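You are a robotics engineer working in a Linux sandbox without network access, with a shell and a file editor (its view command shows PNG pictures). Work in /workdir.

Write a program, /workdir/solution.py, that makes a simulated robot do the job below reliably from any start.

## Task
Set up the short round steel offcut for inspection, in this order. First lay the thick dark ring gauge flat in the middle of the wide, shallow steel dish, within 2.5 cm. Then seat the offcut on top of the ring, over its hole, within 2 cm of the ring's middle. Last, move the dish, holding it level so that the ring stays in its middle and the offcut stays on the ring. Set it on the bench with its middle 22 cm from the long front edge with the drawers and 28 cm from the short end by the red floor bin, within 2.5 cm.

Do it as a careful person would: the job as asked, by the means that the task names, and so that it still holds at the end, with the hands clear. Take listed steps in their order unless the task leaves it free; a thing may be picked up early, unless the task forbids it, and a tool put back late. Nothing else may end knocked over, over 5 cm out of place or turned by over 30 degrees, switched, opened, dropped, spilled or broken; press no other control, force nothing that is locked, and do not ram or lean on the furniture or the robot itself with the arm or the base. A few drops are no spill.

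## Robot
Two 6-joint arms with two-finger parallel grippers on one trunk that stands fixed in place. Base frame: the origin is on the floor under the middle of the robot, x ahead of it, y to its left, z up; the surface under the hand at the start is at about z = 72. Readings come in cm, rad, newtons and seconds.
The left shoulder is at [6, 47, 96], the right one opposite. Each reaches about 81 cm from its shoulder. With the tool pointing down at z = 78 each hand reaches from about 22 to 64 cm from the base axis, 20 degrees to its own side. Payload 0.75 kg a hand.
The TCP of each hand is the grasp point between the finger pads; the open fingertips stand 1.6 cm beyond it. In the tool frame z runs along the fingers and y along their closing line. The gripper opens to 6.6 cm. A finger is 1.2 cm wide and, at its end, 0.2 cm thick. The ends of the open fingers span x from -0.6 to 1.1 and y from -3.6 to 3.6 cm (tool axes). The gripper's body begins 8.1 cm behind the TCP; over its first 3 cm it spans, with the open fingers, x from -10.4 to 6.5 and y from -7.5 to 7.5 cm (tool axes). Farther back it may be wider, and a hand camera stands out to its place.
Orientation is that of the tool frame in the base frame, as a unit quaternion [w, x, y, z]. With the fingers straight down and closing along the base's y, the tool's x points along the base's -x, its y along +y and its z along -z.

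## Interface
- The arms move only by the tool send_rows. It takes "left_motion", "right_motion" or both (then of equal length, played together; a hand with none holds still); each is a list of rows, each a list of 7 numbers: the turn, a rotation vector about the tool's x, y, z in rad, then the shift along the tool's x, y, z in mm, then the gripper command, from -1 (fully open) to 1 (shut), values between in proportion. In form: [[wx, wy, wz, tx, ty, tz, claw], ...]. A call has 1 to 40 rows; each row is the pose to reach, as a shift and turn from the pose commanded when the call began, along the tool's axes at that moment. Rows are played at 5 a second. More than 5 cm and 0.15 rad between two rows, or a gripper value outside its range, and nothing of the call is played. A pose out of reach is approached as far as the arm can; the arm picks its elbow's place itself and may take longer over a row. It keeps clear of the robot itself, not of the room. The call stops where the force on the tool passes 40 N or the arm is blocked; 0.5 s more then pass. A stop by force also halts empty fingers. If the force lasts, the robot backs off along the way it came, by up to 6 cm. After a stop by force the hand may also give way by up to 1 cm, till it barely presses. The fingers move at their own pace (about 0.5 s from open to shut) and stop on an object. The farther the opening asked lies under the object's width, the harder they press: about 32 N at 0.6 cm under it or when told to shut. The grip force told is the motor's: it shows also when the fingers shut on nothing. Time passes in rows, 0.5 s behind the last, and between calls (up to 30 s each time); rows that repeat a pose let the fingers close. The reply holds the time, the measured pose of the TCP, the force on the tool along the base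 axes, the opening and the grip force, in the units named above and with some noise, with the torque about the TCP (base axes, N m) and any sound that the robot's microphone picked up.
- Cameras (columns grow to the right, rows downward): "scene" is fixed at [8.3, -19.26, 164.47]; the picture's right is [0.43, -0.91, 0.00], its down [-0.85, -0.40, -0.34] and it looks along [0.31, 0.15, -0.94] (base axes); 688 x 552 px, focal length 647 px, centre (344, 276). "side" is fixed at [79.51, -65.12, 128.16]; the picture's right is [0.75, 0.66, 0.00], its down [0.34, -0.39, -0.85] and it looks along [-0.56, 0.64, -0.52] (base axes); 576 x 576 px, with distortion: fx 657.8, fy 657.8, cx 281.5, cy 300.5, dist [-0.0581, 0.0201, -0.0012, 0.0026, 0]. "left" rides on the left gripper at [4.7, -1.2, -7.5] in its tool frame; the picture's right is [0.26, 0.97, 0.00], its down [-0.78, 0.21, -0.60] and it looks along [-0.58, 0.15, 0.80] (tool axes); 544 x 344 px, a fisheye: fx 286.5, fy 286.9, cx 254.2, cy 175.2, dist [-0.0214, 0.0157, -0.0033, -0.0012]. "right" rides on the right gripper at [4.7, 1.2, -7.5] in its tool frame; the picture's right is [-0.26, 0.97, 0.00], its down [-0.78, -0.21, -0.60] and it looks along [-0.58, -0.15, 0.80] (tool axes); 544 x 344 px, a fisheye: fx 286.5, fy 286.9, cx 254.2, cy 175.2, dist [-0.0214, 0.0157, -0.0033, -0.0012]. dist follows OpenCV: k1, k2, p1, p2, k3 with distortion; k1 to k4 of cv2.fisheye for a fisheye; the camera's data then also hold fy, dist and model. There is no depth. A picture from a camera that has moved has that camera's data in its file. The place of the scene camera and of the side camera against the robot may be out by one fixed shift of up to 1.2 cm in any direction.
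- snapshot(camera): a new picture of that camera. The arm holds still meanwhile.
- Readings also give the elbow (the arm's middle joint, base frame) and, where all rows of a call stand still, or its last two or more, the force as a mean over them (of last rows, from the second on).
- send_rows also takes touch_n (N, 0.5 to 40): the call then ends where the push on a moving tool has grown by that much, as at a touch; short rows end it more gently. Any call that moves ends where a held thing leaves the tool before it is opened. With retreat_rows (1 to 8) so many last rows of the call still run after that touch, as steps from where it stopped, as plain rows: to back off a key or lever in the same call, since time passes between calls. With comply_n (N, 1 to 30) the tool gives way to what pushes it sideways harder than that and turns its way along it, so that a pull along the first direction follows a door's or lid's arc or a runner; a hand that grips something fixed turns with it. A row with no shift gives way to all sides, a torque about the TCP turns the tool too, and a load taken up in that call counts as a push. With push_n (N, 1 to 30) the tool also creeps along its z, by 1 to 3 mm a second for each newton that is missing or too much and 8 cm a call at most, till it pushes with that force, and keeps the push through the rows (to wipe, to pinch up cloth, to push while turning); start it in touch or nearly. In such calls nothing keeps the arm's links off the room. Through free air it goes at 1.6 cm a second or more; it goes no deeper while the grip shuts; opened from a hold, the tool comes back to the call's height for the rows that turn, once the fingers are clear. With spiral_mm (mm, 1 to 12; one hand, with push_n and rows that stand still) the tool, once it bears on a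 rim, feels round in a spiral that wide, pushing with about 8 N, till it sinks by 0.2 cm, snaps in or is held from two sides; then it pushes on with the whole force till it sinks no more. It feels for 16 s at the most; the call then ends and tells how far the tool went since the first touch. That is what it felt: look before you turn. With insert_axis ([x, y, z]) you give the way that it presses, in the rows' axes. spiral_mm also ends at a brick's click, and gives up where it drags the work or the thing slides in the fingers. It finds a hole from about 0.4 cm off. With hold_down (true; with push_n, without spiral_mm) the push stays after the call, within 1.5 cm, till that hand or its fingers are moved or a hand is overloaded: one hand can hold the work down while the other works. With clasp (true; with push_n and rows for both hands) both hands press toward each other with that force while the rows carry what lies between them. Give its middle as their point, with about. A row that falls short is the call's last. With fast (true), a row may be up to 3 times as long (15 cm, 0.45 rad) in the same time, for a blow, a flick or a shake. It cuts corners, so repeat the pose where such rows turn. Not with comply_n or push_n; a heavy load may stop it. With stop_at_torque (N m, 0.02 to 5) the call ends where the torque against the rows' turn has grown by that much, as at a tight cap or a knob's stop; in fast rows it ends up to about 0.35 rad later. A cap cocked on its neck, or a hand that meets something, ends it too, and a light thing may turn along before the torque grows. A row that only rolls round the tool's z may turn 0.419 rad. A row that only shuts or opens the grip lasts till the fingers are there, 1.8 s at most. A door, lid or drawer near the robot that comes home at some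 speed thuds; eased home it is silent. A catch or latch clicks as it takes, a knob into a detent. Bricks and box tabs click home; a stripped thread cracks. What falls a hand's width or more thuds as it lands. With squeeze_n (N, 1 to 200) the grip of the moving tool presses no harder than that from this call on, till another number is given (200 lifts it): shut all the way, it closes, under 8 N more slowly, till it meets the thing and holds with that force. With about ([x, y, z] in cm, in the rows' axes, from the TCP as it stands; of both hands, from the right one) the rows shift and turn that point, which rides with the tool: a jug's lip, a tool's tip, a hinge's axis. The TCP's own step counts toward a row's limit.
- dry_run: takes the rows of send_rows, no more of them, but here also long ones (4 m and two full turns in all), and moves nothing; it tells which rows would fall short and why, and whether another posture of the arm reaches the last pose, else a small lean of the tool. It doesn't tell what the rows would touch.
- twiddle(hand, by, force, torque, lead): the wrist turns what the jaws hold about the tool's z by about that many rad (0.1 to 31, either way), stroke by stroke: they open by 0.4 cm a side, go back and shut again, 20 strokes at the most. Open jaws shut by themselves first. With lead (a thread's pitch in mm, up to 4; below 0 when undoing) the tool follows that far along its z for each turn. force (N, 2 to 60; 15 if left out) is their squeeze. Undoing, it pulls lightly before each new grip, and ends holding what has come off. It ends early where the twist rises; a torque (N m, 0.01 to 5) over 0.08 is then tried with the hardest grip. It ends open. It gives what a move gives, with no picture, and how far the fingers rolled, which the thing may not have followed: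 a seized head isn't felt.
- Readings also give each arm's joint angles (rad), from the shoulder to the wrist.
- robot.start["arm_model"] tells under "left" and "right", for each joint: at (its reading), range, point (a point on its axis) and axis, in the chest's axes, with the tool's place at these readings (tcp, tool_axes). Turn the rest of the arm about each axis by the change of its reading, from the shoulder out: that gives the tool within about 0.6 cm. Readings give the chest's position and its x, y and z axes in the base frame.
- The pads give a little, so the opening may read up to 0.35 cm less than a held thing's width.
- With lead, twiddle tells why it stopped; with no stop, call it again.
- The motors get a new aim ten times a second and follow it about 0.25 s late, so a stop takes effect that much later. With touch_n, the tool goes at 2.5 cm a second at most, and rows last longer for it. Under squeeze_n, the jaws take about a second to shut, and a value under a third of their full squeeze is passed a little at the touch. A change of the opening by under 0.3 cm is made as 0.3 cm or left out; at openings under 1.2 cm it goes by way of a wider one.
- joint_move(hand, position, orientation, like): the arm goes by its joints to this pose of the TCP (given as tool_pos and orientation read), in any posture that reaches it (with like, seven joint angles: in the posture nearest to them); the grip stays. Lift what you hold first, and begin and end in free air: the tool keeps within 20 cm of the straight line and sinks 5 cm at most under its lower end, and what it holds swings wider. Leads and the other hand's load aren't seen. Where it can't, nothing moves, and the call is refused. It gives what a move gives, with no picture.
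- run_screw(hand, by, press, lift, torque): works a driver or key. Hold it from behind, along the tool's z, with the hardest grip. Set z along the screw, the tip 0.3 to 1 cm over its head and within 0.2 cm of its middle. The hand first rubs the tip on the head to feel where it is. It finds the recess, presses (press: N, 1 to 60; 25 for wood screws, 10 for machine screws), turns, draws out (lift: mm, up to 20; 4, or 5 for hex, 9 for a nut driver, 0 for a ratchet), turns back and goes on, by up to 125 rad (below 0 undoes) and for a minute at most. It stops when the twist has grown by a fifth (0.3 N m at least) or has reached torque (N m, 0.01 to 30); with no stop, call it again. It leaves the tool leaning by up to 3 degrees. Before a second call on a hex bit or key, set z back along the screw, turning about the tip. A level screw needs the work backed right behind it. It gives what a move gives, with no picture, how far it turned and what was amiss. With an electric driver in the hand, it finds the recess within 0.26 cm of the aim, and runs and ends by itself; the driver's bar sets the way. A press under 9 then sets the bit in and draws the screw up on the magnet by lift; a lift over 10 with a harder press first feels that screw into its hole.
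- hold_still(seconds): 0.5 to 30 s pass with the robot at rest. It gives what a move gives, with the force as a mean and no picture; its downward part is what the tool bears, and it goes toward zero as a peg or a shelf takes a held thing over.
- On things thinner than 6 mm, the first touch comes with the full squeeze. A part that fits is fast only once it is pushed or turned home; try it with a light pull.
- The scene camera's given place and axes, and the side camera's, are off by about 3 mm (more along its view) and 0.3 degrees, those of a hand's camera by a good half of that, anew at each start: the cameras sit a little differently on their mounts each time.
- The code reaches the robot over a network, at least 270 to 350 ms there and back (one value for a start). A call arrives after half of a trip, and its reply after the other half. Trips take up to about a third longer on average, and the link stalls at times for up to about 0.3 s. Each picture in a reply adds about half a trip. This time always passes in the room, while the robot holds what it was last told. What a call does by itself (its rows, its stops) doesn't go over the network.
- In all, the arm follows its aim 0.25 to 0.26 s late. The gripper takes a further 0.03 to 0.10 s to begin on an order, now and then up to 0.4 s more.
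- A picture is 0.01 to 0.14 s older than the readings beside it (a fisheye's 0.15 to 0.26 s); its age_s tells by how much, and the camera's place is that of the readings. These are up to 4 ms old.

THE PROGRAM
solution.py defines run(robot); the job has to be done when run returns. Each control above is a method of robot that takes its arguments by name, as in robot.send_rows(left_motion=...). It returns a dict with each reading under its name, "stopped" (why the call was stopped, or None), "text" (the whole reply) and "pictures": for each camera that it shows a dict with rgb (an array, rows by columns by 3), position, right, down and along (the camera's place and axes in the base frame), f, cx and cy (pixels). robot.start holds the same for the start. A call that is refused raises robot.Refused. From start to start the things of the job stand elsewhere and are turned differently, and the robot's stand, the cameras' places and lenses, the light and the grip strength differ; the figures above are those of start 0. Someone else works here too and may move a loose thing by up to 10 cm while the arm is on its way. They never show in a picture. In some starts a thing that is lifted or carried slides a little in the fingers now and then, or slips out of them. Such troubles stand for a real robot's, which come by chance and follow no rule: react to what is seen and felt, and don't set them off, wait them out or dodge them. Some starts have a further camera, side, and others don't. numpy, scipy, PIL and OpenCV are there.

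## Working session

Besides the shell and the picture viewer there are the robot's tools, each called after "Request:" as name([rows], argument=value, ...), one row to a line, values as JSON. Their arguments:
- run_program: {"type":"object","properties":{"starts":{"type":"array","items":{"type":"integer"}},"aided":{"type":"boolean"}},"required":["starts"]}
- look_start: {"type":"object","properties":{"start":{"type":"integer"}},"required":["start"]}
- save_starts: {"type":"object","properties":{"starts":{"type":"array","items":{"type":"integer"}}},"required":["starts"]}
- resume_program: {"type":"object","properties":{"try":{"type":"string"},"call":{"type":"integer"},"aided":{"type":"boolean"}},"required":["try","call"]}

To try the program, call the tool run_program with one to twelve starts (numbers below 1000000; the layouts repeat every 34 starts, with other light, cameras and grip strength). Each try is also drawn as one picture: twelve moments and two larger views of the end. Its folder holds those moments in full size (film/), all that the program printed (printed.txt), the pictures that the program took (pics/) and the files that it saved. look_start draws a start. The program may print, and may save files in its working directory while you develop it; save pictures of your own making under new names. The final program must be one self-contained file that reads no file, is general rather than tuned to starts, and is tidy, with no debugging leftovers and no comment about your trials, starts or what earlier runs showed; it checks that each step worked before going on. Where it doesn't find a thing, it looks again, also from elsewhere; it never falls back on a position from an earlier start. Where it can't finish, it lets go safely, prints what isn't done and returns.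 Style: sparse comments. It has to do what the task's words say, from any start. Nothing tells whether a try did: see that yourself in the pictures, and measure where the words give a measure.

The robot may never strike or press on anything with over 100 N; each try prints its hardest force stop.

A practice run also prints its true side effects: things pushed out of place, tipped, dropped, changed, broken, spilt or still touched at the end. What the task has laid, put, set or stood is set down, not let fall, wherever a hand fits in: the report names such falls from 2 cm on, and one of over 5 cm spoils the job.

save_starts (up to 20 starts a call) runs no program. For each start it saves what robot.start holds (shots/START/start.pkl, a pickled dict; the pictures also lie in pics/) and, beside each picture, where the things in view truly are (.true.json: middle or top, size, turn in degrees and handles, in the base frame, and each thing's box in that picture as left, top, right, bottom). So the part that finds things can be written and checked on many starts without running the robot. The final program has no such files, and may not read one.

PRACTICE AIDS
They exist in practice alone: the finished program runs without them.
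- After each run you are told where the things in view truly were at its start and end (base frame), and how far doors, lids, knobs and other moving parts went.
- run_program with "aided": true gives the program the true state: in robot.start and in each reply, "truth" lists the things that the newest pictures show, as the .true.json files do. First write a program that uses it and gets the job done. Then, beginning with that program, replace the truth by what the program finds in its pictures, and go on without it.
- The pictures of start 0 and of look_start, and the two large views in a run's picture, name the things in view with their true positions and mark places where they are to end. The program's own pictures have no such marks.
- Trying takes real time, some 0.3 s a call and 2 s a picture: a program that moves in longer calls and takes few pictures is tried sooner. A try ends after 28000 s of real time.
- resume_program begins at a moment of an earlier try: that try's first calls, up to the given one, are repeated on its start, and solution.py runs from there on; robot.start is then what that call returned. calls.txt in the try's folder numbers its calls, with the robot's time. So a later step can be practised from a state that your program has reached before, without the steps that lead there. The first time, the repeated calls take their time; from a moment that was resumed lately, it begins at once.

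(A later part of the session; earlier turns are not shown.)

Request:
run_program(starts=[1,2,16,24,25,26,28,29,30,31,32,33], aided=true)

```text
start 1: the program ran to its end; ended at 478 s after 225 calls; force stops 0; side effects: none; picture: runs/018_start1/film.png
truly, at the start (base frame, cm): thread ring gauge middle [47.8, -19.4, 73.2], turned -96.0 degrees; steel parts dish middle [33.6, -35.8, 74.1], turned -101.0 degrees; steel offcut middle [27.5, -16.7, 72.7], turned 180.0 degrees; steel bench top top [49.0, -65.0, 72.0], turned -180.0 degrees; green start button middle [61.6, -46.0, 79.1], slid to -0.0 (shut 0.0, open 0.4); black stop button middle [61.6, -52.5, 79.1], slid to -0.0 (shut 0.0, open 0.4); outfeed switch middle [61.6, -39.0, 79.7], turned to 0.0 degrees (shut 0.0, open 60.0); blue reset button middle [61.6, -59.0, 79.1], slid to -0.0 (shut 0.0, open 0.4); infeed switch middle [61.6, -32.0, 79.7], turned to 0.0 degrees (shut 0.0, open 60.0); bolt middle [49.0, -3.6, 72.9], turned 180.0 degrees; red emergency stop middle [63.0, -66.3, 80.9], slid to 0.0 (shut 0.0, open 0.6); white jog dies button middle [71.5, -46.0, 79.1], slid to -0.0 (shut 0.0, open 0.4); grey jog pusher button middle [71.5, -52.5, 79.1], slid to -0.0 (shut 0.0, open 0.4); work lamp switch middle [71.5, -39.0, 79.7], turned to 60.0 degrees (shut 0.0, open 60.0); yellow zero button middle [71.5, -59.0, 79.1], slid to -0.0 (shut 0.0, open 0.4); coolant pump switch middle [71.5, -32.0, 79.7], turned to 60.0 degrees (shut 0.0, open 60.0)
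truly, at the end (base frame, cm): thread ring gauge middle [32.9, -35.4, 74.6], turned -147.0 degrees; steel parts dish middle [33.0, -35.5, 74.1], turned -92.0 degrees; steel offcut middle [28.4, -33.7, 74.5], turned 28.0 degrees; steel bench top top [49.0, -65.0, 72.0], turned -180.0 degrees; blue reset button middle [61.6, -59.0, 79.1], slid to -0.0 (shut 0.0, open 0.4); black stop button middle [61.6, -52.5, 79.1], slid to -0.0 (shut 0.0, open 0.4); green start button middle [61.6, -46.0, 79.1], slid to -0.0 (shut 0.0, open 0.4); outfeed switch middle [61.6, -39.0, 79.7], turned to 0.0 degrees (shut 0.0, open 60.0); yellow zero button middle [71.5, -59.0, 79.1], slid to -0.0 (shut 0.0, open 0.4); grey jog pusher button middle [71.5, -52.5, 79.1], slid to -0.0 (shut 0.0, open 0.4); white jog dies button middle [71.5, -46.0, 79.1], slid to -0.0 (shut 0.0, open 0.4); infeed switch middle [61.6, -32.0, 79.7], turned to 0.0 degrees (shut 0.0, open 60.0)
truly, parts that move: green start button slides from 0 (shut) to 4 (open) mm: -0 at the start, -0 to -0 on the way, -0 at the end; black stop button slides from 0 (shut) to 4 (open) mm: -0 at the start, -0 to -0 on the way, -0 at the end; outfeed switch turns from 0 (shut) to 60 (open) degrees: 0 at the start, 0 to 0 on the way, 0 at the end; blue reset button slides from 0 (shut) to 4 (open) mm: -0 at the start, -0 to -0 on the way, -0 at the end; infeed switch turns from 0 (shut) to 60 (open) degrees: 0 at the start, 0 to 0 on the way, 0 at the end; red emergency stop slides from 0 (shut) to 6 (open) mm: 0 at the start, 0 to 0 on the way, 0 at the end; white jog dies button slides from 0 (shut) to 4 (open) mm: -0 at the start, -0 to -0 on the way, -0 at the end; grey jog pusher button slides from 0 (shut) to 4 (open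) mm: -0 at the start, -0 to -0 on the way, -0 at the end
Setback: the dish has shifted in the fingers.
Setback: the offcut is not where it was.
Setback: the offcut is not where it was.
Setback: the offcut is not where it was.
Setback: the offcut is not where it was.
Setback: the offcut is not where it was.
Setback: the offcut is not where it was.
Setback: the offcut is not where it was.
Setback: the offcut is not where it was.
Setback: the offcut is not where it was.
Setback: the offcut is not where it was.
Setback: the offcut is not where it was.
Setback: the offcut is not where it was.
Setback: the offcut is not where it was.
Setback: the offcut is not where it was.
Setback: the offcut is not where it was.
Setback: the offcut is not where it was.
Setback: the offcut is not where it was.
Not done: seat the offcut on the ring; move the dish to its place.
RESULT ring 0.1 offcut 4.8 tilt 90 goal 42.6 most dish tilt 5

start 2: the program ran to its end; ended at 274 s after 134 calls; force stops 0; side effects: none; picture: runs/018_start2/film.png
truly, at the start (base frame, cm): thread ring gauge middle [29.3, -3.1, 73.2], turned 93.0 degrees; steel parts dish middle [31.0, -26.5, 74.1], turned 89.0 degrees; steel offcut middle [37.5, -10.1, 72.7], turned 112.0 degrees; outfeed switch middle [71.6, -34.0, 79.7], turned to 0.0 degrees (shut 0.0, open 60.0); green start button middle [71.6, -41.0, 79.1], slid to -0.0 (shut 0.0, open 0.4); infeed switch middle [71.6, -27.0, 79.7], turned to 0.0 degrees (shut 0.0, open 60.0); bolt middle [49.5, -2.0, 72.9], turned 180.0 degrees; black stop button middle [71.6, -47.5, 79.1], slid to -0.0 (shut 0.0, open 0.4); blue reset button middle [71.6, -54.0, 79.1], slid to -0.0 (shut 0.0, open 0.4); work lamp switch middle [81.5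, -34.0, 79.7], turned to 60.0 degrees (shut 0.0, open 60.0); white jog dies button middle [81.5, -41.0, 79.1], slid to -0.0 (shut 0.0, open 0.4); left bench drawer middle [42.5, -10.0, 60.3], slid to 0.0 (shut 0.0, open 38.0); coolant pump switch middle [81.5, -27.0, 79.7], turned to 60.0 degrees (shut 0.0, open 60.0); grey jog pusher button middle [81.5, -47.5, 79.1], slid to -0.0 (shut 0.0, open 0.4)
truly, at the end (base frame, cm): thread ring gauge middle [46.8, 12.0, 74.6], turned 53.0 degrees; steel parts dish middle [46.3, 12.0, 74.1], turned 70.0 degrees; steel offcut middle [46.5, 12.7, 76.5], turned 83.0 degrees; blue reset button middle [71.6, -54.0, 79.1], slid to -0.0 (shut 0.0, open 0.4); black stop button middle [71.6, -47.5, 79.1], slid to -0.0 (shut 0.0, open 0.4); green start button middle [71.6, -41.0, 79.1], slid to -0.0 (shut 0.0, open 0.4)
truly, parts that move: outfeed switch turns from 0 (shut) to 60 (open) degrees: 0 at the start, 0 to 0 on the way, 0 at the end; green start button slides from 0 (shut) to 4 (open) mm: -0 at the start, -0 to -0 on the way, -0 at the end; infeed switch turns from 0 (shut) to 60 (open) degrees: 0 at the start, 0 to 0 on the way, 0 at the end; black stop button slides from 0 (shut) to 4 (open) mm: -0 at the start, -0 to -0 on the way, -0 at the end; blue reset button slides from 0 (shut) to 4 (open) mm: -0 at the start, -0 to -0 on the way, -0 at the end; work lamp switch turns from 0 (shut) to 60 (open) degrees: 60 at the start, 60 to 60 on the way, 60 at the end; white jog dies button slides from 0 (shut) to 4 (open) mm: -0 at the start, -0 to -0 on the way, -0 at the end; left bench drawer slides from 0 (shut) to 380 (open) mm: 0 at the start, 0 to 0 on the way, 0 at the end
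Setback: the dish has shifted in the fingers.
Done.
RESULT ring 0.5 offcut 0.8 tilt 0 goal 0.3 most dish tilt 5

start 16: the program ran to its end; ended at 292 s after 142 calls; force stops 0; side effects: none; picture: runs/018_start16/film.png
truly, at the start (base frame, cm): thread ring gauge middle [24.5, -12.4, 73.2], turned -177.0 degrees; steel parts dish middle [40.0, -38.2, 74.1], turned -36.0 degrees; steel offcut middle [29.3, -5.1, 72.7], turned 84.0 degrees; bolt middle [46.9, -7.0, 72.9], turned 180.0 degrees; outfeed switch middle [66.6, -39.0, 79.7], turned to 0.0 degrees (shut 0.0, open 60.0); left bench drawer middle [37.5, -15.0, 60.3], slid to 0.0 (shut 0.0, open 38.0); green start button middle [66.6, -46.0, 79.1], slid to -0.0 (shut 0.0, open 0.4); infeed switch middle [66.6, -32.0, 79.7], turned to 0.0 degrees (shut 0.0, open 60.0); black stop button middle [66.6, -52.5, 79.1], slid to -0.0 (shut 0.0, open 0.4); blue reset button middle [66.6, -59.0, 79.1], slid to -0.0 (shut 0.0, open 0.4)
truly, at the end (base frame, cm): thread ring gauge middle [41.0, 6.3, 74.6], turned -172.0 degrees; steel parts dish middle [40.9, 7.0, 74.1], turned -44.0 degrees; steel offcut middle [41.0, 6.6, 76.5], turned 31.0 degrees; steel bench top top [54.0, -65.0, 72.0], turned -180.0 degrees; blue reset button middle [66.6, -59.0, 79.1], slid to -0.0 (shut 0.0, open 0.4); black stop button middle [66.6, -52.5, 79.1], slid to -0.0 (shut 0.0, open 0.4); green start button middle [66.6, -46.0, 79.1], slid to -0.0 (shut 0.0, open 0.4); outfeed switch middle [66.6, -39.0, 79.7], turned to 0.0 degrees (shut 0.0, open 60.0)
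truly, parts that move: outfeed switch turns from 0 (shut) to 60 (open) degrees: 0 at the start, 0 to 0 on the way, 0 at the end; left bench drawer slides from 0 (shut) to 380 (open) mm: 0 at the start, 0 to 0 on the way, 0 at the end; green start button slides from 0 (shut) to 4 (open) mm: -0 at the start, -0 to -0 on the way, -0 at the end; infeed switch turns from 0 (shut) to 60 (open) degrees: 0 at the start, 0 to 0 on the way, 0 at the end; black stop button slides from 0 (shut) to 4 (open) mm: -0 at the start, -0 to -0 on the way, -0 at the end; blue reset button slides from 0 (shut) to 4 (open) mm: -0 at the start, -0 to -0 on the way, -0 at the end; red emergency stop slides from 0 (shut) to 6 (open) mm: 0 at the start, 0 to 0 on the way, 0 at the end; yellow zero button slides from 0 (shut) to 4 (open) mm: -0 at the start, -0 to -0 on the way, -0 at the end
Setback: the dish has shifted in the fingers.
Done.
RESULT ring 0.7 offcut 0.3 tilt 6 goal 0.1 most dish tilt 7

start 24: the program ran to its end; ended at 240 s after 119 calls; force stops 0; side effects: none; picture: runs/018_start24/film.png
truly, at the start (base frame, cm): thread ring gauge middle [47.8, -11.0, 73.2], turned 24.0 degrees; steel parts dish middle [50.0, -39.4, 74.1], turned 168.0 degrees; steel offcut middle [28.9, -14.6, 72.7], turned 90.0 degrees; steel bench top top [54.0, -60.0, 72.0], turned 180.0 degrees; outfeed switch middle [66.6, -34.0, 79.7], turned to 0.0 degrees (shut 0.0, open 60.0); green start button middle [66.6, -41.0, 79.1], slid to -0.0 (shut 0.0, open 0.4); black stop button middle [66.6, -47.5, 79.1], slid to -0.0 (shut 0.0, open 0.4); infeed switch middle [66.6, -27.0, 79.7], turned to 0.0 degrees (shut 0.0, open 60.0); blue reset button middle [66.6, -54.0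, 79.1], slid to -0.0 (shut 0.0, open 0.4); red emergency stop middle [68.0, -61.3, 80.9], slid to 0.0 (shut 0.0, open 0.6); work lamp switch middle [76.5, -34.0, 79.7], turned to 60.0 degrees (shut 0.0, open 60.0); white jog dies button middle [76.5, -41.0, 79.1], slid to -0.0 (shut 0.0, open 0.4); grey jog pusher button middle [76.5, -47.5, 79.1], slid to -0.0 (shut 0.0, open 0.4); coolant pump switch middle [76.5, -27.0, 79.7], turned to 60.0 degrees (shut 0.0, open 60.0); yellow zero button middle [76.5, -54.0, 79.1], slid to -0.0 (shut 0.0, open 0.4)
truly, at the end (base frame, cm): thread ring gauge middle [42.2, 11.5, 74.6], turned -8.0 degrees; steel parts dish middle [41.8, 11.7, 74.1], turned 151.0 degrees; steel offcut middle [42.1, 12.2, 76.5], turned 29.0 degrees; steel bench top top [54.0, -60.0, 72.0], turned 180.0 degrees; green start button middle [66.6, -41.0, 79.1], slid to -0.0 (shut 0.0, open 0.4); outfeed switch middle [66.6, -34.0, 79.7], turned to 0.0 degrees (shut 0.0, open 60.0)
truly, parts that move: outfeed switch turns from 0 (shut) to 60 (open) degrees: 0 at the start, 0 to 0 on the way, 0 at the end; green start button slides from 0 (shut) to 4 (open) mm: -0 at the start, -0 to -0 on the way, -0 at the end; black stop button slides from 0 (shut) to 4 (open) mm: -0 at the start, -0 to -0 on the way, -0 at the end; infeed switch turns from 0 (shut) to 60 (open) degrees: 0 at the start, 0 to 0 on the way, 0 at the end; blue reset button slides from 0 (shut) to 4 (open) mm: -0 at the start, -0 to -0 on the way, -0 at the end; red emergency stop slides from 0 (shut) to 6 (open) mm: 0 at the start, 0 to 0 on the way, 0 at the end; work lamp switch turns from 0 (shut) to 60 (open) degrees: 60 at the start, 60 to 60 on the way, 60 at the end; white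 jog dies button slides from 0 (shut) to 4 (open) mm: -0 at the start, -0 to -0 on the way, -0 at the end
Done.
RESULT ring 0.4 offcut 0.7 tilt 0 goal 0.9 most dish tilt 2

start 25: the program ran to its end; ended at 295 s after 149 calls; force stops 0; side effects: none; picture: runs/018_start25/film.png
truly, at the start (base frame, cm): thread ring gauge middle [41.8, -13.0, 73.2], turned -109.0 degrees; steel parts dish middle [29.8, -41.9, 74.1], turned 141.0 degrees; steel offcut middle [31.2, -10.5, 72.7], turned 153.0 degrees; steel bench top top [54.0, -55.0, 72.0], turned -180.0 degrees; bolt middle [54.0, -11.7, 72.9], turned 180.0 degrees; left bench drawer middle [37.5, -5.0, 60.3], slid to 0.0 (shut 0.0, open 38.0); blue reset button middle [66.6, -49.0, 79.1], slid to -0.0 (shut 0.0, open 0.4); black stop button middle [66.6, -42.5, 79.1], slid to -0.0 (shut 0.0, open 0.4); green start button middle [66.6, -36.0, 79.1], slid to -0.0 (shut 0.0, open 0.4); red emergency stop middle [68.0, -56.3, 80.9], slid to 0.0 (shut 0.0, open 0.6); infeed switch middle [66.6, -22.0, 79.7], turned to 0.0 degrees (shut 0.0, open 60.0); bronze drive nut middle [70.0, 3.0, 74.0], turned -160.0 degrees; bronze drive nut middle [71.0, -5.0, 74.0], turned 180.0 degrees; outfeed switch middle [66.6, -29.0, 79.7], turned to 0.0 degrees (shut 0.0, open 60.0)
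truly, at the end (base frame, cm): thread ring gauge middle [41.4, 16.5, 74.6], turned -121.0 degrees; steel parts dish middle [41.4, 17.1, 74.1], turned 156.0 degrees; steel offcut middle [41.0, 17.1, 76.5], turned 125.0 degrees; steel bench top top [54.0, -55.0, 72.0], turned -180.0 degrees; green start button middle [66.6, -36.0, 79.1], slid to -0.0 (shut 0.0, open 0.4)
truly, parts that move: left bench drawer slides from 0 (shut) to 380 (open) mm: 0 at the start, 0 to 0 on the way, 0 at the end; blue reset button slides from 0 (shut) to 4 (open) mm: -0 at the start, -0 to -0 on the way, -0 at the end; black stop button slides from 0 (shut) to 4 (open) mm: -0 at the start, -0 to -0 on the way, -0 at the end; green start button slides from 0 (shut) to 4 (open) mm: -0 at the start, -0 to -0 on the way, -0 at the end; red emergency stop slides from 0 (shut) to 6 (open) mm: 0 at the start, 0 to 0 on the way, 0 at the end; infeed switch turns from 0 (shut) to 60 (open) degrees: 0 at the start, 0 to 0 on the way, 0 at the end; outfeed switch turns from 0 (shut) to 60 (open) degrees: 0 at the start, 0 to 0 on the way, 0 at the end; coolant pump switch turns from 0 (shut) to 60 (open) degrees: 60 at the start, 60 to 60 on the way, 60 at the end
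Done.
RESULT ring 0.6 offcut 0.7 tilt 0 goal 0.4 most dish tilt 4

start 26: the program ran to its end; ended at 225 s after 108 calls; force stops 0; side effects: none; picture: runs/018_start26/film.png
truly, at the start (base frame, cm): thread ring gauge middle [30.0, -15.1, 73.2], turned -86.0 degrees; steel parts dish middle [36.3, -28.4, 74.1], turned -16.0 degrees; steel offcut middle [28.5, -7.1, 72.7], turned 2.0 degrees; steel bench top top [49.0, -60.0, 72.0], turned 180.0 degrees; outfeed switch middle [61.6, -34.0, 79.7], turned to 0.0 degrees (shut 0.0, open 60.0); green start button middle [61.6, -41.0, 79.1], slid to -0.0 (shut 0.0, open 0.4); black stop button middle [61.6, -47.5, 79.1], slid to -0.0 (shut 0.0, open 0.4); infeed switch middle [61.6, -27.0, 79.7], turned to 0.0 degrees (shut 0.0, open 60.0); blue reset button middle [61.6, -54.0, 79.1], slid to -0.0 (shut 0.0, open 0.4); bolt middle [49.0, -8.4, 72.9], turned 180.0 degrees; work lamp switch middle [71.5, -34.0, 79.7], turned to 60.0 degrees (shut 0.0, open 60.0); white jog dies button middle [71.5, -41.0, 79.1], slid to -0.0 (shut 0.0, open 0.4); grey jog pusher button middle [71.5, -47.5, 79.1], slid to -0.0 (shut 0.0, open 0.4); coolant pump switch middle [71.5, -27.0, 79.7], turned to 60.0 degrees (shut 0.0, open 60.0); yellow zero button middle [71.5, -54.0, 79.1], slid to -0.0 (shut 0.0, open 0.4); mode switch middle [81.4, -34.0, 79.7], turned to 0.0 degrees (shut 0.0, open 60.0)
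truly, at the end (base frame, cm): thread ring gauge middle [36.8, 12.3, 74.6], turned -119.0 degrees; steel parts dish middle [36.2, 12.2, 74.1], turned -27.0 degrees; steel offcut middle [36.5, 13.0, 76.5], turned -23.0 degrees; steel bench top top [49.0, -60.0, 72.0], turned 180.0 degrees; outfeed switch middle [61.6, -34.0, 79.7], turned to 0.0 degrees (shut 0.0, open 60.0); gauge jaw middle [73.0, -76.0, 76.1], slid to 0.0 (shut 0.0, open 10.0)
truly, parts that move: outfeed switch turns from 0 (shut) to 60 (open) degrees: 0 at the start, 0 to 0 on the way, 0 at the end; green start button slides from 0 (shut) to 4 (open) mm: -0 at the start, -0 to -0 on the way, -0 at the end; black stop button slides from 0 (shut) to 4 (open) mm: -0 at the start, -0 to -0 on the way, -0 at the end; infeed switch turns from 0 (shut) to 60 (open) degrees: 0 at the start, 0 to 0 on the way, 0 at the end; blue reset button slides from 0 (shut) to 4 (open) mm: -0 at the start, -0 to -0 on the way, -0 at the end; work lamp switch turns from 0 (shut) to 60 (open) degrees: 60 at the start, 60 to 60 on the way, 60 at the end; white jog dies button slides from 0 (shut) to 4 (open) mm: -0 at the start, -0 to -0 on the way, -0 at the end; grey jog pusher button slides from 0 (shut) to 4 (open) mm: -0 at the start, -0 to -0 on the way, -0 at the end
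Done.
RESULT ring 0.6 offcut 0.8 tilt 0 goal 0.3 most dish tilt 7

start 28: the program ran to its end; ended at 244 s after 118 calls; force stops 0; side effects: none; picture: runs/018_start28/film.png
truly, at the start (base frame, cm): thread ring gauge middle [38.5, -14.3, 73.2], turned 3.0 degrees; steel parts dish middle [40.9, -52.7, 74.1], turned 93.0 degrees; steel offcut middle [27.9, -23.9, 72.7], turned -47.0 degrees; steel bench top top [49.0, -65.0, 72.0], turned 180.0 degrees; outfeed switch middle [61.6, -39.0, 79.7], turned to 0.0 degrees (shut 0.0, open 60.0); infeed switch middle [61.6, -32.0, 79.7], turned to 0.0 degrees (shut 0.0, open 60.0); green start button middle [61.6, -46.0, 79.1], slid to -0.0 (shut 0.0, open 0.4); bolt middle [49.0, -18.8, 72.9], turned 180.0 degrees; black stop button middle [61.6, -52.5, 79.1], slid to -0.0 (shut 0.0, open 0.4); blue reset button middle [61.6, -59.0, 79.1], slid to -0.0 (shut 0.0, open 0.4); work lamp switch middle [71.5, -39.0, 79.7], turned to 60.0 degrees (shut 0.0, open 60.0); coolant pump switch middle [71.5, -32.0, 79.7], turned to 60.0 degrees (shut 0.0, open 60.0); white jog dies button middle [71.5, -46.0, 79.1], slid to -0.0 (shut 0.0, open 0.4); bronze drive nut middle [65.0, -7.0, 74.0], turned -160.0 degrees; grey jog pusher button middle [71.5, -52.5, 79.1], slid to -0.0 (shut 0.0, open 0.4); bronze drive nut middle [66.0, 2.0, 74.0], turned -140.0 degrees
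truly, at the end (base frame, cm): thread ring gauge middle [36.1, 6.9, 74.6], turned 4.0 degrees; steel parts dish middle [36.3, 6.9, 74.1], turned 90.0 degrees; steel offcut middle [36.3, 7.7, 76.5], turned -106.0 degrees; steel bench top top [49.0, -65.0, 72.0], turned 180.0 degrees; blue reset button middle [61.6, -59.0, 79.1], slid to -0.0 (shut 0.0, open 0.4); black stop button middle [61.6, -52.5, 79.1], slid to -0.0 (shut 0.0, open 0.4); red emergency stop middle [63.0, -66.3, 80.9], slid to 0.0 (shut 0.0, open 0.6); green start button middle [61.6, -46.0, 79.1], slid to -0.0 (shut 0.0, open 0.4); outfeed switch middle [61.6, -39.0, 79.7], turned to 0.0 degrees (shut 0.0, open 60.0); grey jog pusher button middle [71.5, -52.5, 79.1], slid to -0.0 (shut 0.0, open 0.4); infeed switch middle [61.6, -32.0, 79.7], turned to 0.0 degrees (shut 0.0, open 60.0); white jog dies button middle [71.5, -46.0, 79.1], slid to -0.0 (shut 0.0, open 0.4); work lamp switch middle [71.5, -39.0, 79.7], turned to 60.0 degrees (shut 0.0, open 60.0)
truly, parts that move: outfeed switch turns from 0 (shut) to 60 (open) degrees: 0 at the start, 0 to 0 on the way, 0 at the end; infeed switch turns from 0 (shut) to 60 (open) degrees: 0 at the start, 0 to 0 on the way, 0 at the end; green start button slides from 0 (shut) to 4 (open) mm: -0 at the start, -0 to -0 on the way, -0 at the end; black stop button slides from 0 (shut) to 4 (open) mm: -0 at the start, -0 to -0 on the way, -0 at the end; blue reset button slides from 0 (shut) to 4 (open) mm: -0 at the start, -0 to -0 on the way, -0 at the end; work lamp switch turns from 0 (shut) to 60 (open) degrees: 60 at the start, 60 to 60 on the way, 60 at the end; coolant pump switch turns from 0 (shut) to 60 (open) degrees: 60 at the start,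 60 to 60 on the way, 60 at the end; white jog dies button slides from 0 (shut) to 4 (open) mm: -0 at the start, -0 to -0 on the way, -0 at the end
Setback: the ring is not where it was.
Done.
RESULT ring 0.2 offcut 0.8 tilt 0 goal 0.3 most dish tilt 2

start 29: the program ran to its end; ended at 240 s after 118 calls; force stops 0; side effects: none; picture: runs/018_start29/film.png
truly, at the start (base frame, cm): thread ring gauge middle [49.3, -7.9, 73.2], turned 127.0 degrees; steel parts dish middle [45.2, -32.6, 74.1], turned -10.0 degrees; steel offcut middle [30.4, -2.1, 72.7], turned -38.0 degrees; bolt middle [54.0, 1.7, 72.9], turned 180.0 degrees; left bench drawer middle [37.5, -15.0, 60.3], slid to 0.0 (shut 0.0, open 38.0); infeed switch middle [66.6, -32.0, 79.7], turned to 0.0 degrees (shut 0.0, open 60.0); outfeed switch middle [66.6, -39.0, 79.7], turned to 0.0 degrees (shut 0.0, open 60.0); green start button middle [66.6, -46.0, 79.1], slid to -0.0 (shut 0.0, open 0.4); bronze drive nut middle [70.0, -7.0, 74.0], turned -160.0 degrees; bronze drive nut middle [71.0, 2.0, 74.0], turned -140.0 degrees; black stop button middle [66.6, -52.5, 79.1], slid to -0.0 (shut 0.0, open 0.4)
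truly, at the end (base frame, cm): thread ring gauge middle [41.4, 7.4, 74.6], turned 51.0 degrees; steel parts dish middle [41.3, 7.5, 74.1], turned -18.0 degrees; steel offcut middle [41.4, 8.2, 76.5], turned -89.0 degrees; steel bench top top [54.0, -65.0, 72.0], turned -180.0 degrees; green start button middle [66.6, -46.0, 79.1], slid to -0.0 (shut 0.0, open 0.4); outfeed switch middle [66.6, -39.0, 79.7], turned to 0.0 degrees (shut 0.0, open 60.0)
truly, parts that move: left bench drawer slides from 0 (shut) to 380 (open) mm: 0 at the start, 0 to 0 on the way, 0 at the end; infeed switch turns from 0 (shut) to 60 (open) degrees: 0 at the start, 0 to 0 on the way, 0 at the end; outfeed switch turns from 0 (shut) to 60 (open) degrees: 0 at the start, 0 to 0 on the way, 0 at the end; green start button slides from 0 (shut) to 4 (open) mm: -0 at the start, -0 to -0 on the way, -0 at the end; black stop button slides from 0 (shut) to 4 (open) mm: -0 at the start, -0 to -0 on the way, -0 at the end; yellow zero button slides from 0 (shut) to 4 (open) mm: -0 at the start, -0 to -0 on the way, -0 at the end; grey jog pusher button slides from 0 (shut) to 4 (open) mm: -0 at the start, -0 to -0 on the way, -0 at the end; coolant pump switch turns from 0 (shut) to 60 (open) degrees: 60 at the start, 60 to 60 on the way, 60 at the end
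Done.
RESULT ring 0.1 offcut 0.8 tilt 0 goal 0.6 most dish tilt 6

start 30: the program ran to its end; ended at 225 s after 113 calls; force stops 0; side effects: none; picture: runs/018_start30/film.png
truly, at the start (base frame, cm): thread ring gauge middle [41.2, -8.6, 73.2], turned 84.0 degrees; steel parts dish middle [31.0, -39.1, 74.1], turned 102.0 degrees; steel offcut middle [31.2, -19.2, 72.7], turned 166.0 degrees; steel bench top top [49.0, -60.0, 72.0], turned -180.0 degrees; black stop button middle [61.6, -47.5, 79.1], slid to -0.0 (shut 0.0, open 0.4); green start button middle [61.6, -41.0, 79.1], slid to -0.0 (shut 0.0, open 0.4); blue reset button middle [61.6, -54.0, 79.1], slid to -0.0 (shut 0.0, open 0.4); outfeed switch middle [61.6, -34.0, 79.7], turned to 0.0 degrees (shut 0.0, open 60.0); red emergency stop middle [63.0, -61.3, 80.9], slid to 0.0 (shut 0.0, open 0.6); infeed switch middle [61.6, -27.0, 79.7], turned to 0.0 degrees (shut 0.0, open 60.0); oil can middle [71.0, 31.0, 81.3], turned -172.0 degrees; grey jog pusher button middle [71.5, -47.5, 79.1], slid to -0.0 (shut 0.0, open 0.4); white jog dies button middle [71.5, -41.0, 79.1], slid to -0.0 (shut 0.0, open 0.4); yellow zero button middle [71.5, -54.0, 79.1], slid to -0.0 (shut 0.0, open 0.4); work lamp switch middle [71.5, -34.0, 79.7], turned to 60.0 degrees (shut 0.0, open 60.0)
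truly, at the end (base frame, cm): thread ring gauge middle [36.8, 12.5, 74.6], turned 104.0 degrees; steel parts dish middle [36.6, 12.8, 74.1], turned 77.0 degrees; steel offcut middle [37.3, 13.4, 76.5], turned 111.0 degrees; steel bench top top [49.0, -60.0, 72.0], turned -180.0 degrees; red emergency stop middle [63.0, -61.3, 80.9], slid to 0.0 (shut 0.0, open 0.6); blue reset button middle [61.6, -54.0, 79.1], slid to -0.0 (shut 0.0, open 0.4); black stop button middle [61.6, -47.5, 79.1], slid to -0.0 (shut 0.0, open 0.4); green start button middle [61.6, -41.0, 79.1], slid to -0.0 (shut 0.0, open 0.4); yellow zero button middle [71.5, -54.0, 79.1], slid to -0.0 (shut 0.0, open 0.4); outfeed switch middle [61.6, -34.0, 79.7], turned to 0.0 degrees (shut 0.0, open 60.0); grey jog pusher button middle [71.5, -47.5, 79.1], slid to -0.0 (shut 0.0, open 0.4); gauge jaw middle [73.0, -76.0, 76.1], slid to 0.0 (shut 0.0, open 10.0); white jog dies button middle [71.5, -41.0, 79.1], slid to -0.0 (shut 0.0, open 0.4)
truly, parts that move: black stop button slides from 0 (shut) to 4 (open) mm: -0 at the start, -0 to -0 on the way, -0 at the end; green start button slides from 0 (shut) to 4 (open) mm: -0 at the start, -0 to -0 on the way, -0 at the end; blue reset button slides from 0 (shut) to 4 (open) mm: -0 at the start, -0 to -0 on the way, -0 at the end; outfeed switch turns from 0 (shut) to 60 (open) degrees: 0 at the start, 0 to 0 on the way, 0 at the end; red emergency stop slides from 0 (shut) to 6 (open) mm: 0 at the start, 0 to 0 on the way, 0 at the end; infeed switch turns from 0 (shut) to 60 (open) degrees: 0 at the start, 0 to 0 on the way, 0 at the end; grey jog pusher button slides from 0 (shut) to 4 (open) mm: -0 at the start, -0 to -0 on the way, -0 at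 the end; white jog dies button slides from 0 (shut) to 4 (open) mm: -0 at the start, -0 to -0 on the way, -0 at the end
Setback: the dish has shifted in the fingers.
Done.
RESULT ring 0.4 offcut 1.0 tilt 0 goal 1.0 most dish tilt 3

start 31: the program ran to its end; ended at 535 s after 260 calls; force stops 0; side effects: none; picture: runs/018_start31/film.png
truly, at the start (base frame, cm): thread ring gauge middle [36.9, -6.2, 73.2], turned 49.0 degrees; steel parts dish middle [41.5, -44.8, 74.1], turned -37.0 degrees; steel offcut middle [42.6, -12.9, 72.7], turned 101.0 degrees; steel bench top top [54.0, -65.0, 72.0], turned -180.0 degrees; outfeed switch middle [66.6, -39.0, 79.7], turned to 0.0 degrees (shut 0.0, open 60.0); infeed switch middle [66.6, -32.0, 79.7], turned to 0.0 degrees (shut 0.0, open 60.0); bolt middle [54.0, -12.0, 72.9], turned 180.0 degrees; green start button middle [66.6, -46.0, 79.1], slid to -0.0 (shut 0.0, open 0.4); black stop button middle [66.6, -52.5, 79.1], slid to -0.0 (shut 0.0, open 0.4)
truly, at the end (base frame, cm): thread ring gauge middle [41.9, 7.4, 74.6], turned -4.0 degrees; steel parts dish middle [41.1, 7.1, 74.1], turned -43.0 degrees; steel offcut middle [45.2, 10.0, 74.5], turned 147.0 degrees; steel bench top top [54.0, -65.0, 72.0], turned -180.0 degrees; green start button middle [66.6, -46.0, 79.1], slid to -0.0 (shut 0.0, open 0.4); outfeed switch middle [66.6, -39.0, 79.7], turned to 0.0 degrees (shut 0.0, open 60.0)
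truly, parts that move: outfeed switch turns from 0 (shut) to 60 (open) degrees: 0 at the start, 0 to 0 on the way, 0 at the end; infeed switch turns from 0 (shut) to 60 (open) degrees: 0 at the start, 0 to 0 on the way, 0 at the end; green start button slides from 0 (shut) to 4 (open) mm: -0 at the start, -0 to -0 on the way, -0 at the end; black stop button slides from 0 (shut) to 4 (open) mm: -0 at the start, -0 to -0 on the way, -0 at the end; blue reset button slides from 0 (shut) to 4 (open) mm: -0 at the start, -0 to -0 on the way, -0 at the end; red emergency stop slides from 0 (shut) to 6 (open) mm: 0 at the start, 0 to 0 on the way, 0 at the end; yellow zero button slides from 0 (shut) to 4 (open) mm: -0 at the start, -0 to -0 on the way, -0 at the end; grey jog pusher button slides from 0 (shut) to 4 (open) mm: -0 at the start, -0 to -0 on the way, -0 at the end
Setback: the dish has shifted in the fingers.
Setback: the offcut can't be found.
Setback: the offcut can't be found.
Setback: the offcut is not where it was.
Setback: the offcut can't be found.
Not done: seat the offcut on the ring.
RESULT ring 0.9 offcut 4.2 tilt 90 goal 0.1 most dish tilt 6

start 32: the program ran to its end; ended at 220 s after 106 calls; force stops 0; side effects: none; picture: runs/018_start32/film.png
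truly, at the start (base frame, cm): thread ring gauge middle [45.6, -10.4, 73.2], turned -29.0 degrees; steel parts dish middle [29.9, -24.3, 74.1], turned -99.0 degrees; steel offcut middle [37.2, -3.1, 72.7], turned 153.0 degrees; outfeed switch middle [66.6, -39.0, 79.7], turned to 0.0 degrees (shut 0.0, open 60.0); infeed switch middle [66.6, -32.0, 79.7], turned to 0.0 degrees (shut 0.0, open 60.0); green start button middle [66.6, -46.0, 79.1], slid to -0.0 (shut 0.0, open 0.4); black stop button middle [66.6, -52.5, 79.1], slid to -0.0 (shut 0.0, open 0.4); bolt middle [54.0, -1.0, 72.9], turned 180.0 degrees; blue reset button middle [66.6, -59.0, 79.1], slid to -0.0 (shut 0.0, open 0.4); work lamp switch middle [76.5, -39.0, 79.7], turned to 60.0 degrees (shut 0.0, open 60.0); coolant pump switch middle [76.5, -32.0, 79.7], turned to 60.0 degrees (shut 0.0, open 60.0); white jog dies button middle [76.5, -46.0, 79.1], slid to -0.0 (shut 0.0, open 0.4); grey jog pusher button middle [76.5, -52.5, 79.1], slid to -0.0 (shut 0.0, open 0.4); bronze drive nut middle [71.0, -15.0, 74.0], turned 180.0 degrees
truly, at the end (base frame, cm): thread ring gauge middle [42.0, 6.5, 74.6], turned -46.0 degrees; steel parts dish middle [41.7, 6.4, 74.1], turned -118.0 degrees; steel offcut middle [41.6, 7.2, 76.5], turned 123.0 degrees; steel bench top top [54.0, -65.0, 72.0], turned 180.0 degrees
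truly, parts that move: outfeed switch turns from 0 (shut) to 60 (open) degrees: 0 at the start, 0 to 0 on the way, 0 at the end; infeed switch turns from 0 (shut) to 60 (open) degrees: 0 at the start, 0 to 0 on the way, 0 at the end; green start button slides from 0 (shut) to 4 (open) mm: -0 at the start, -0 to -0 on the way, -0 at the end; black stop button slides from 0 (shut) to 4 (open) mm: -0 at the start, -0 to -0 on the way, -0 at the end; blue reset button slides from 0 (shut) to 4 (open) mm: -0 at the start, -0 to -0 on the way, -0 at the end; work lamp switch turns from 0 (shut) to 60 (open) degrees: 60 at the start, 60 to 60 on the way, 60 at the end; coolant pump switch turns from 0 (shut) to 60 (open) degrees: 60 at the start, 60 to 60 on the way, 60 at the end; white jog dies button slides from 0 (shut) to 4 (open) mm: -0 at the start, -0 to -0 on the way, -0 at the end
Done.
RESULT ring 0.3 offcut 0.8 tilt 0 goal 0.9 most dish tilt 1

start 33: the program ran to its end; ended at 236 s after 110 calls; force stops 0; side effects: none; picture: runs/018_start33/film.png
truly, at the start (base frame, cm): thread ring gauge middle [45.6, 0.7, 73.2], turned -159.0 degrees; steel parts dish middle [50.9, -28.4, 74.1], turned 88.0 degrees; steel offcut middle [23.7, -0.8, 72.7], turned -150.0 degrees; steel bench top top [54.0, -60.0, 72.0], turned 180.0 degrees; bolt middle [54.0, 4.1, 72.9], turned 180.0 degrees; infeed switch middle [66.6, -27.0, 79.7], turned to 0.0 degrees (shut 0.0, open 60.0); outfeed switch middle [66.6, -34.0, 79.7], turned to 0.0 degrees (shut 0.0, open 60.0); left bench drawer middle [37.5, -10.0, 60.3], slid to 0.0 (shut 0.0, open 38.0); green start button middle [66.6, -41.0, 79.1], slid to -0.0 (shut 0.0, open 0.4)
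truly, at the end (base frame, cm): thread ring gauge middle [42.2, 12.0, 74.6], turned 159.0 degrees; steel parts dish middle [41.7, 12.1, 74.1], turned 73.0 degrees; steel offcut middle [43.2, 12.1, 76.5], turned 150.0 degrees; steel bench top top [54.0, -60.0, 72.0], turned 180.0 degrees; outfeed switch middle [66.6, -34.0, 79.7], turned to 0.0 degrees (shut 0.0, open 60.0)
truly, parts that move: infeed switch turns from 0 (shut) to 60 (open) degrees: 0 at the start, 0 to 0 on the way, 0 at the end; outfeed switch turns from 0 (shut) to 60 (open) degrees: 0 at the start, 0 to 0 on the way, 0 at the end; left bench drawer slides from 0 (shut) to 380 (open) mm: 0 at the start, 0 to 0 on the way, 0 at the end; green start button slides from 0 (shut) to 4 (open) mm: -0 at the start, -0 to -0 on the way, -0 at the end; black stop button slides from 0 (shut) to 4 (open) mm: -0 at the start, -0 to -0 on the way, -0 at the end; yellow zero button slides from 0 (shut) to 4 (open) mm: -0 at the start, -0 to -0 on the way, -0 at the end; coolant pump switch turns from 0 (shut) to 60 (open) degrees: 60 at the start, 60 to 60 on the way, 60 at the end; main switch turns from 0 (shut) to 60 (open) degrees: 60 at the start, 60 to 60 on the way, 60 at the end
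Done.
RESULT ring 0.5 offcut 1.0 tilt 0 goal 0.7 most dish tilt 4
```

```bash
cd /workdir/runs; for s in 1 31 2 16 30; do echo "=== $s"; awk '/route .* dish/{f=1} f{print} /Setback/{if(f) exit}' 018_start$s/dbg.txt | grep -v "reg \|news\|find" | awk '/gripped dish/{g=1} g{print}' | tail -n 22 | cut -c1-190; done
```

```text
=== 1
  gripped dish 0.25
  [92 right] {'gauge': ([33.2, -35.7, 74.6], 0), 'dish': ([33.3, -35.7, 74.1], 0), 'offcut': ([32.9, -35.0, 76.5], 0)}
  go right [ 34.1 -34.   73.5] [ 9.  0. 22.] miss [-0.27 -0.33 -0.25] [ 1.8  0.1 -0.4]
  go right [ 34.1 -34.   73.5] [ 9.  0. 22.] miss [-0.33 -0.03 -0.17] [ 0.4 -0.4  0.3]
  [95 right] {'gauge': ([32.7, -36.0, 74.9], 4), 'dish': ([32.9, -36.0, 74.4], 4), 'offcut': ([32.3, -35.1, 76.7], 4)}
    droop [ 8.  0. -2.] 0.59 707 0.34
  go right [ 34.1 -34.   73.5] [ 9.  0. 26.] miss [ 0.35 -0.08  0.18] [-0.4  0.4  0. ]
  go right [ 34.1 -34.   73.5] [ 9.  0. 26.] miss [-0.28  0.   -0.04] [ 0.7 -0.1  0. ]
  [98 right] {'gauge': ([32.8, -35.4, 74.9], 5), 'dish': ([33.0, -35.7, 74.4], 5), 'offcut': ([33.5, -30.5, 74.4], 94)}
    droop [18.  0. -2.] 0.34 707 0.43
  go right [ 33.8 -34.   72.1] [10. -0. 26.] miss [ 0.13 -0.1   0.24] [-0.1  0.4 -0.2]
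  down [ 0.17 -0.08  0.32]
  [101 right] {'gauge': ([32.9, -35.4, 75.0], 5), 'dish': ([33.1, -35.7, 74.5], 5), 'offcut': ([28.3, -33.5, 75.2], 85)}
  go right [ 35.9 -43.5  81. ] [10.  0. 26.] miss [-0.23 -0.09 -0.2 ] [-0.  -0.8  0.3]
  [104 right] {'gauge': ([32.9, -35.4, 74.6], 0), 'dish': ([33.0, -35.5, 74.1], 0), 'offcut': ([28.4, -33.7, 74.5], 90)}
Setback: the dish has shifted in the fingers.
=== 31
  gripped dish 0.26
  [90 right] {'gauge': ([42.0, -45.0, 74.6], 0), 'dish': ([41.4, -44.8, 74.1], 0), 'offcut': ([41.9, -44.2, 76.5], 0)}
  go right [ 41.8 -43.3  75. ] [-9.  0. 22.] miss [-0.43 -0.11 -0.73] [ 0.3 -0.8 -0.4]
  go right [ 41.8 -43.3  75. ] [-9.  0. 22.] miss [-0.32 -0.03 -0.53] [ 0.4 -0.7  0.1]
  [93 right] {'gauge': ([41.6, -45.2, 76.1], 5), 'dish': ([41.0, -45.0, 75.6], 5), 'offcut': ([41.5, -44.2, 77.9], 5)}
    droop [ 9.  0. -1.] 0.63 592 0.35
  go right [ 41.8 -43.3  75. ] [-9.  0. 27.] miss [0.25 0.07 0.1 ] [-0.2  0.2  0.1]
  [95 right] {'gauge': ([42.3, -44.9, 77.0], 1), 'dish': ([41.7, -44.7, 76.6], 1), 'offcut': ([42.2, -44.0, 78.9], 1)}
    droop [14.  0. -1.] 0.49 592 0.38
  go right [ 41.8 -43.3  75. ] [-9.  0. 30.] miss [-0.09  0.02 -0.05] [ 0.   0.  -0.2]
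  [97 right] {'gauge': ([42.0, -44.0, 76.0], 6), 'dish': ([41.2, -44.6, 75.6], 6), 'offcut': ([43.2, -39.6, 75.4], 96)}
    droop [11.  0. 13.] 0.22 592 0.54
  go right [ 41.7 -43.3  72.1] [-9.  0. 30.] miss [ 0.07 -0.48  0.48] [ 0.1  0.6 -0.2]
  down [ 0.12 -0.49  0.56]
  down [ 0.13 -0.47  0.57]
  down [ 0.15 -0.45  0.55]
  [102 right] {'gauge': ([42.1, -44.3, 74.9], 4), 'dish': ([41.4, -44.8, 74.4], 4), 'offcut': ([43.3, -39.8, 75.1], 86)}
  go right [ 40.3 -53.5  81. ] [-10.   1.  30.] miss [-0.32  0.39 -0.11] [ 0.6 -1.   0.1]
  [105 right] {'gauge': ([42.1, -44.2, 74.6], 0), 'dish': ([41.4, -44.7, 74.1], 0), 'offcut': ([42.4, -39.8, 74.5], 90)}
Setback: the dish has shifted in the fingers.
=== 2
  go right [ 31.6 -25.9  75. ] [ 9.  0. 22.] miss [-0.38 -0.13 -0.41] [-0.5 -0.9 -0.1]
  go right [ 31.6 -25.9  75. ] [ 9.  0. 22.] miss [-0.06 -0.19 -0.31] [ 0.5 -0.3 -0.4]
  [84 right] {'gauge': ([31.5, -26.6, 76.2], 5), 'dish': ([31.1, -26.8, 75.7], 5), 'offcut': ([31.0, -25.8, 78.1], 5)}
    droop [8. 0. 1.] 0.53 595 0.35
  go right [ 31.6 -25.9  75. ] [ 9.  0. 26.] miss [-0.03 -0.03 -0.01] [-0.5 -0.3  0.2]
  [86 right] {'gauge': ([31.4, -26.3, 77.4], 1), 'dish': ([31.0, -26.5, 76.9], 1), 'offcut': ([31.0, -25.6, 79.3], 1)}
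    droop [9. 0. 1.] 0.49 595 0.36
  go right [ 33.4 -14.6  75. ] [ 6.  0. 27.] miss [ 0.13 -0.13 -0.05] [-0.   0.3 -0.5]
  [88 right] {'gauge': ([33.3, -15.2, 77.5], 0), 'dish': ([32.8, -15.4, 77.0], 0), 'offcut': ([32.8, -14.5, 79.4], 0)}
    droop [10.  0.  2.] 0.47 595 0.36
  go right [35.1 -3.3 75. ] [ 4.  0. 28.] miss [ 0.03 -0.36 -0.4 ] [ 0.5  0.2 -0.7]
  go right [35.1 -3.3 75. ] [ 4.  0. 28.] miss [ 0.12  0.14 -0.09] [-0.6 -0.1  0. ]
  [91 right] {'gauge': ([34.8, -3.5, 77.1], 3), 'dish': ([34.3, -3.7, 76.6], 3), 'offcut': ([34.5, -2.9, 79.0], 3)}
    droop [14.  0.  0.] 0.33 595 0.37
  go right [35.3 -3.1 72.1] [ 3. -0. 28.] miss [-0.01  0.08  0.45] [0.3 0.6 0.3]
  down [0.01 0.11 0.54]
  down [0.01 0.15 0.5 ]
  down [0.07 0.19 0.39]
  [96 right] {'gauge': ([34.9, -3.4, 74.8], 3), 'dish': ([34.4, -3.5, 74.3], 3), 'offcut': ([34.5, -2.8, 76.8], 3)}
  go right [ 35.5 -13.   81. ] [ 3.  0. 29.] miss [-0.16 -0.18 -0.37] [ 0.1 -0.5 -0.4]
  [99 right] {'gauge': ([34.9, -3.3, 74.6], 0), 'dish': ([34.3, -3.4, 74.1], 0), 'offcut': ([34.5, -2.7, 76.5], 0)}
Setback: the dish has shifted in the fingers.
=== 16
  go right [ 41.1 -37.6  75. ] [-15.   0.  22.] miss [-0.32  0.03 -0.31] [-0.2 -1.   0.2]
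  [92 right] {'gauge': ([40.3, -38.7, 76.2], 5), 'dish': ([40.1, -38.5, 75.7], 5), 'offcut': ([40.3, -37.8, 78.0], 5)}
    droop [10.  0.  1.] 0.56 611 0.39
  go right [ 41.1 -37.6  75. ] [-15.   0.  28.] miss [-0.05 -0.19  0.13] [ 0.1  0.1 -0.2]
  [94 right] {'gauge': ([40.4, -38.7, 77.7], 1), 'dish': ([40.2, -38.5, 77.2], 1), 'offcut': ([40.4, -38.0, 79.6], 1)}
    droop [10.  0.  1.] 0.6 611 0.39
  go right [ 41.3 -26.3  75. ] [-16.   0.  28.] miss [ 0.31 -0.31 -0.12] [-0.   0.8 -0.5]
  go right [ 41.3 -26.3  75. ] [-16.   0.  28.] miss [ 0.07  0.04 -0.04] [-0.1 -0.2  0.1]
  [97 right] {'gauge': ([40.7, -27.3, 77.4], 1), 'dish': ([40.5, -27.0, 76.9], 1), 'offcut': ([40.7, -26.6, 79.3], 1)}
    droop [11.  0.  1.] 0.59 611 0.39
  go right [ 41.5 -15.   75. ] [-17.   0.  29.] miss [-0.05 -0.38 -0.36] [-0.1  0.2 -0.7]
  go right [ 41.5 -15.   75. ] [-17.   0.  29.] miss [-0.3   0.12 -0.06] [ 0.6 -0.3  0. ]
  [100 right] {'gauge': ([40.4, -15.8, 76.7], 3), 'dish': ([40.3, -15.5, 76.2], 3), 'offcut': ([40.5, -15.1, 78.6], 3)}
    droop [17.  0.  1.] 0.44 611 0.43
  go right [ 41.2 -14.9  72.1] [-16.  -0.  29.] miss [0.31 0.26 0.86] [0.1 0.8 0.5]
  down [0.33 0.23 0.89]
  down [0.43 0.3  0.97]
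  down [0.53 0.27 0.92]
  [105 right] {'gauge': ([41.0, -15.4, 74.9], 5), 'dish': ([40.9, -15.1, 74.5], 5), 'offcut': ([41.0, -14.9, 76.9], 5)}
  go right [ 38.9 -24.2  81. ] [-17.   1.  30.] miss [-0.18 -0.14  0.16] [-0.  -0.5 -0.1]
  [108 right] {'gauge': ([41.0, -15.4, 74.6], 0), 'dish': ([40.9, -14.9, 74.1], 0), 'offcut': ([41.0, -14.9, 76.5], 0)}
Setback: the dish has shifted in the fingers.
=== 30
  go right [33.3 -7.6 73.5] [-20.   0.  23.] miss [-0.05  0.09 -0.02] [-0.8 -0.4 -0.1]
  [94 right] {'gauge': ([34.2, -8.5, 76.0], 1), 'dish': ([33.9, -8.2, 75.5], 1), 'offcut': ([34.6, -7.6, 77.9], 1)}
    droop [4. 0. 4.] 0.51 563 0.34
  go right [34.3  2.6 73.5] [-23.   0.  22.] miss [ 0.18 -0.31 -0.29] [ 0.3  0.6 -0.6]
  go right [34.3  2.6 73.5] [-23.   0.  22.] miss [-0.04 -0.03 -0.24] [0.2 0.2 0.1]
  [97 right] {'gauge': ([35.2, 1.7, 75.7], 2), 'dish': ([34.9, 2.0, 75.2], 2), 'offcut': ([35.6, 2.6, 77.6], 2)}
    droop [6. 0. 5.] 0.48 563 0.34
  go right [35.4 12.9 73.5] [-26.   0.  24.] miss [ 0.08 -0.17 -0.17] [-0.4  0.3 -0.7]
  [99 right] {'gauge': ([36.0, 12.1, 75.5], 2), 'dish': ([35.8, 12.3, 75.0], 2), 'offcut': ([36.6, 12.9, 77.3], 2)}
    droop [10.  0.  4.] 0.47 563 0.34
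  go right [35.4 12.9 73.5] [-26.   0.  28.] miss [-0.27 -0.11 -0.76] [ 0.3 -0.3 -0.5]
  go right [35.4 12.9 73.5] [-26.   0.  28.] miss [-0.05 -0.34 -0.51] [ 0.1  0.  -0.5]
  [102 right] {'gauge': ([36.1, 11.9, 74.7], 1), 'dish': ([35.8, 12.2, 74.2], 1), 'offcut': ([36.6, 12.8, 76.6], 1)}
    droop [16.  0.  3.] 0.26 563 0.4
  go right [35.3 12.5 72.1] [-26.   0.  27.] miss [0.51 0.38 1.29] [-0.3  0.3  1.3]
  down [0.59 0.51 0.96]
  down [0.68 0.62 0.99]
  down [0.7  0.68 1.01]
  [107 right] {'gauge': ([36.8, 12.5, 74.6], 0), 'dish': ([36.6, 12.8, 74.1], 0), 'offcut': ([37.3, 13.3, 76.5], 0)}
  go right [31.4  4.9 81. ] [-26.   0.  31.] miss [-0.07 -0.39 -0.64] [-0.4 -0.1 -0.9]
  [110 right] {'offcut': ([37.3, 13.4, 76.5], 0)}
Setback: the dish has shifted in the fingers.
```

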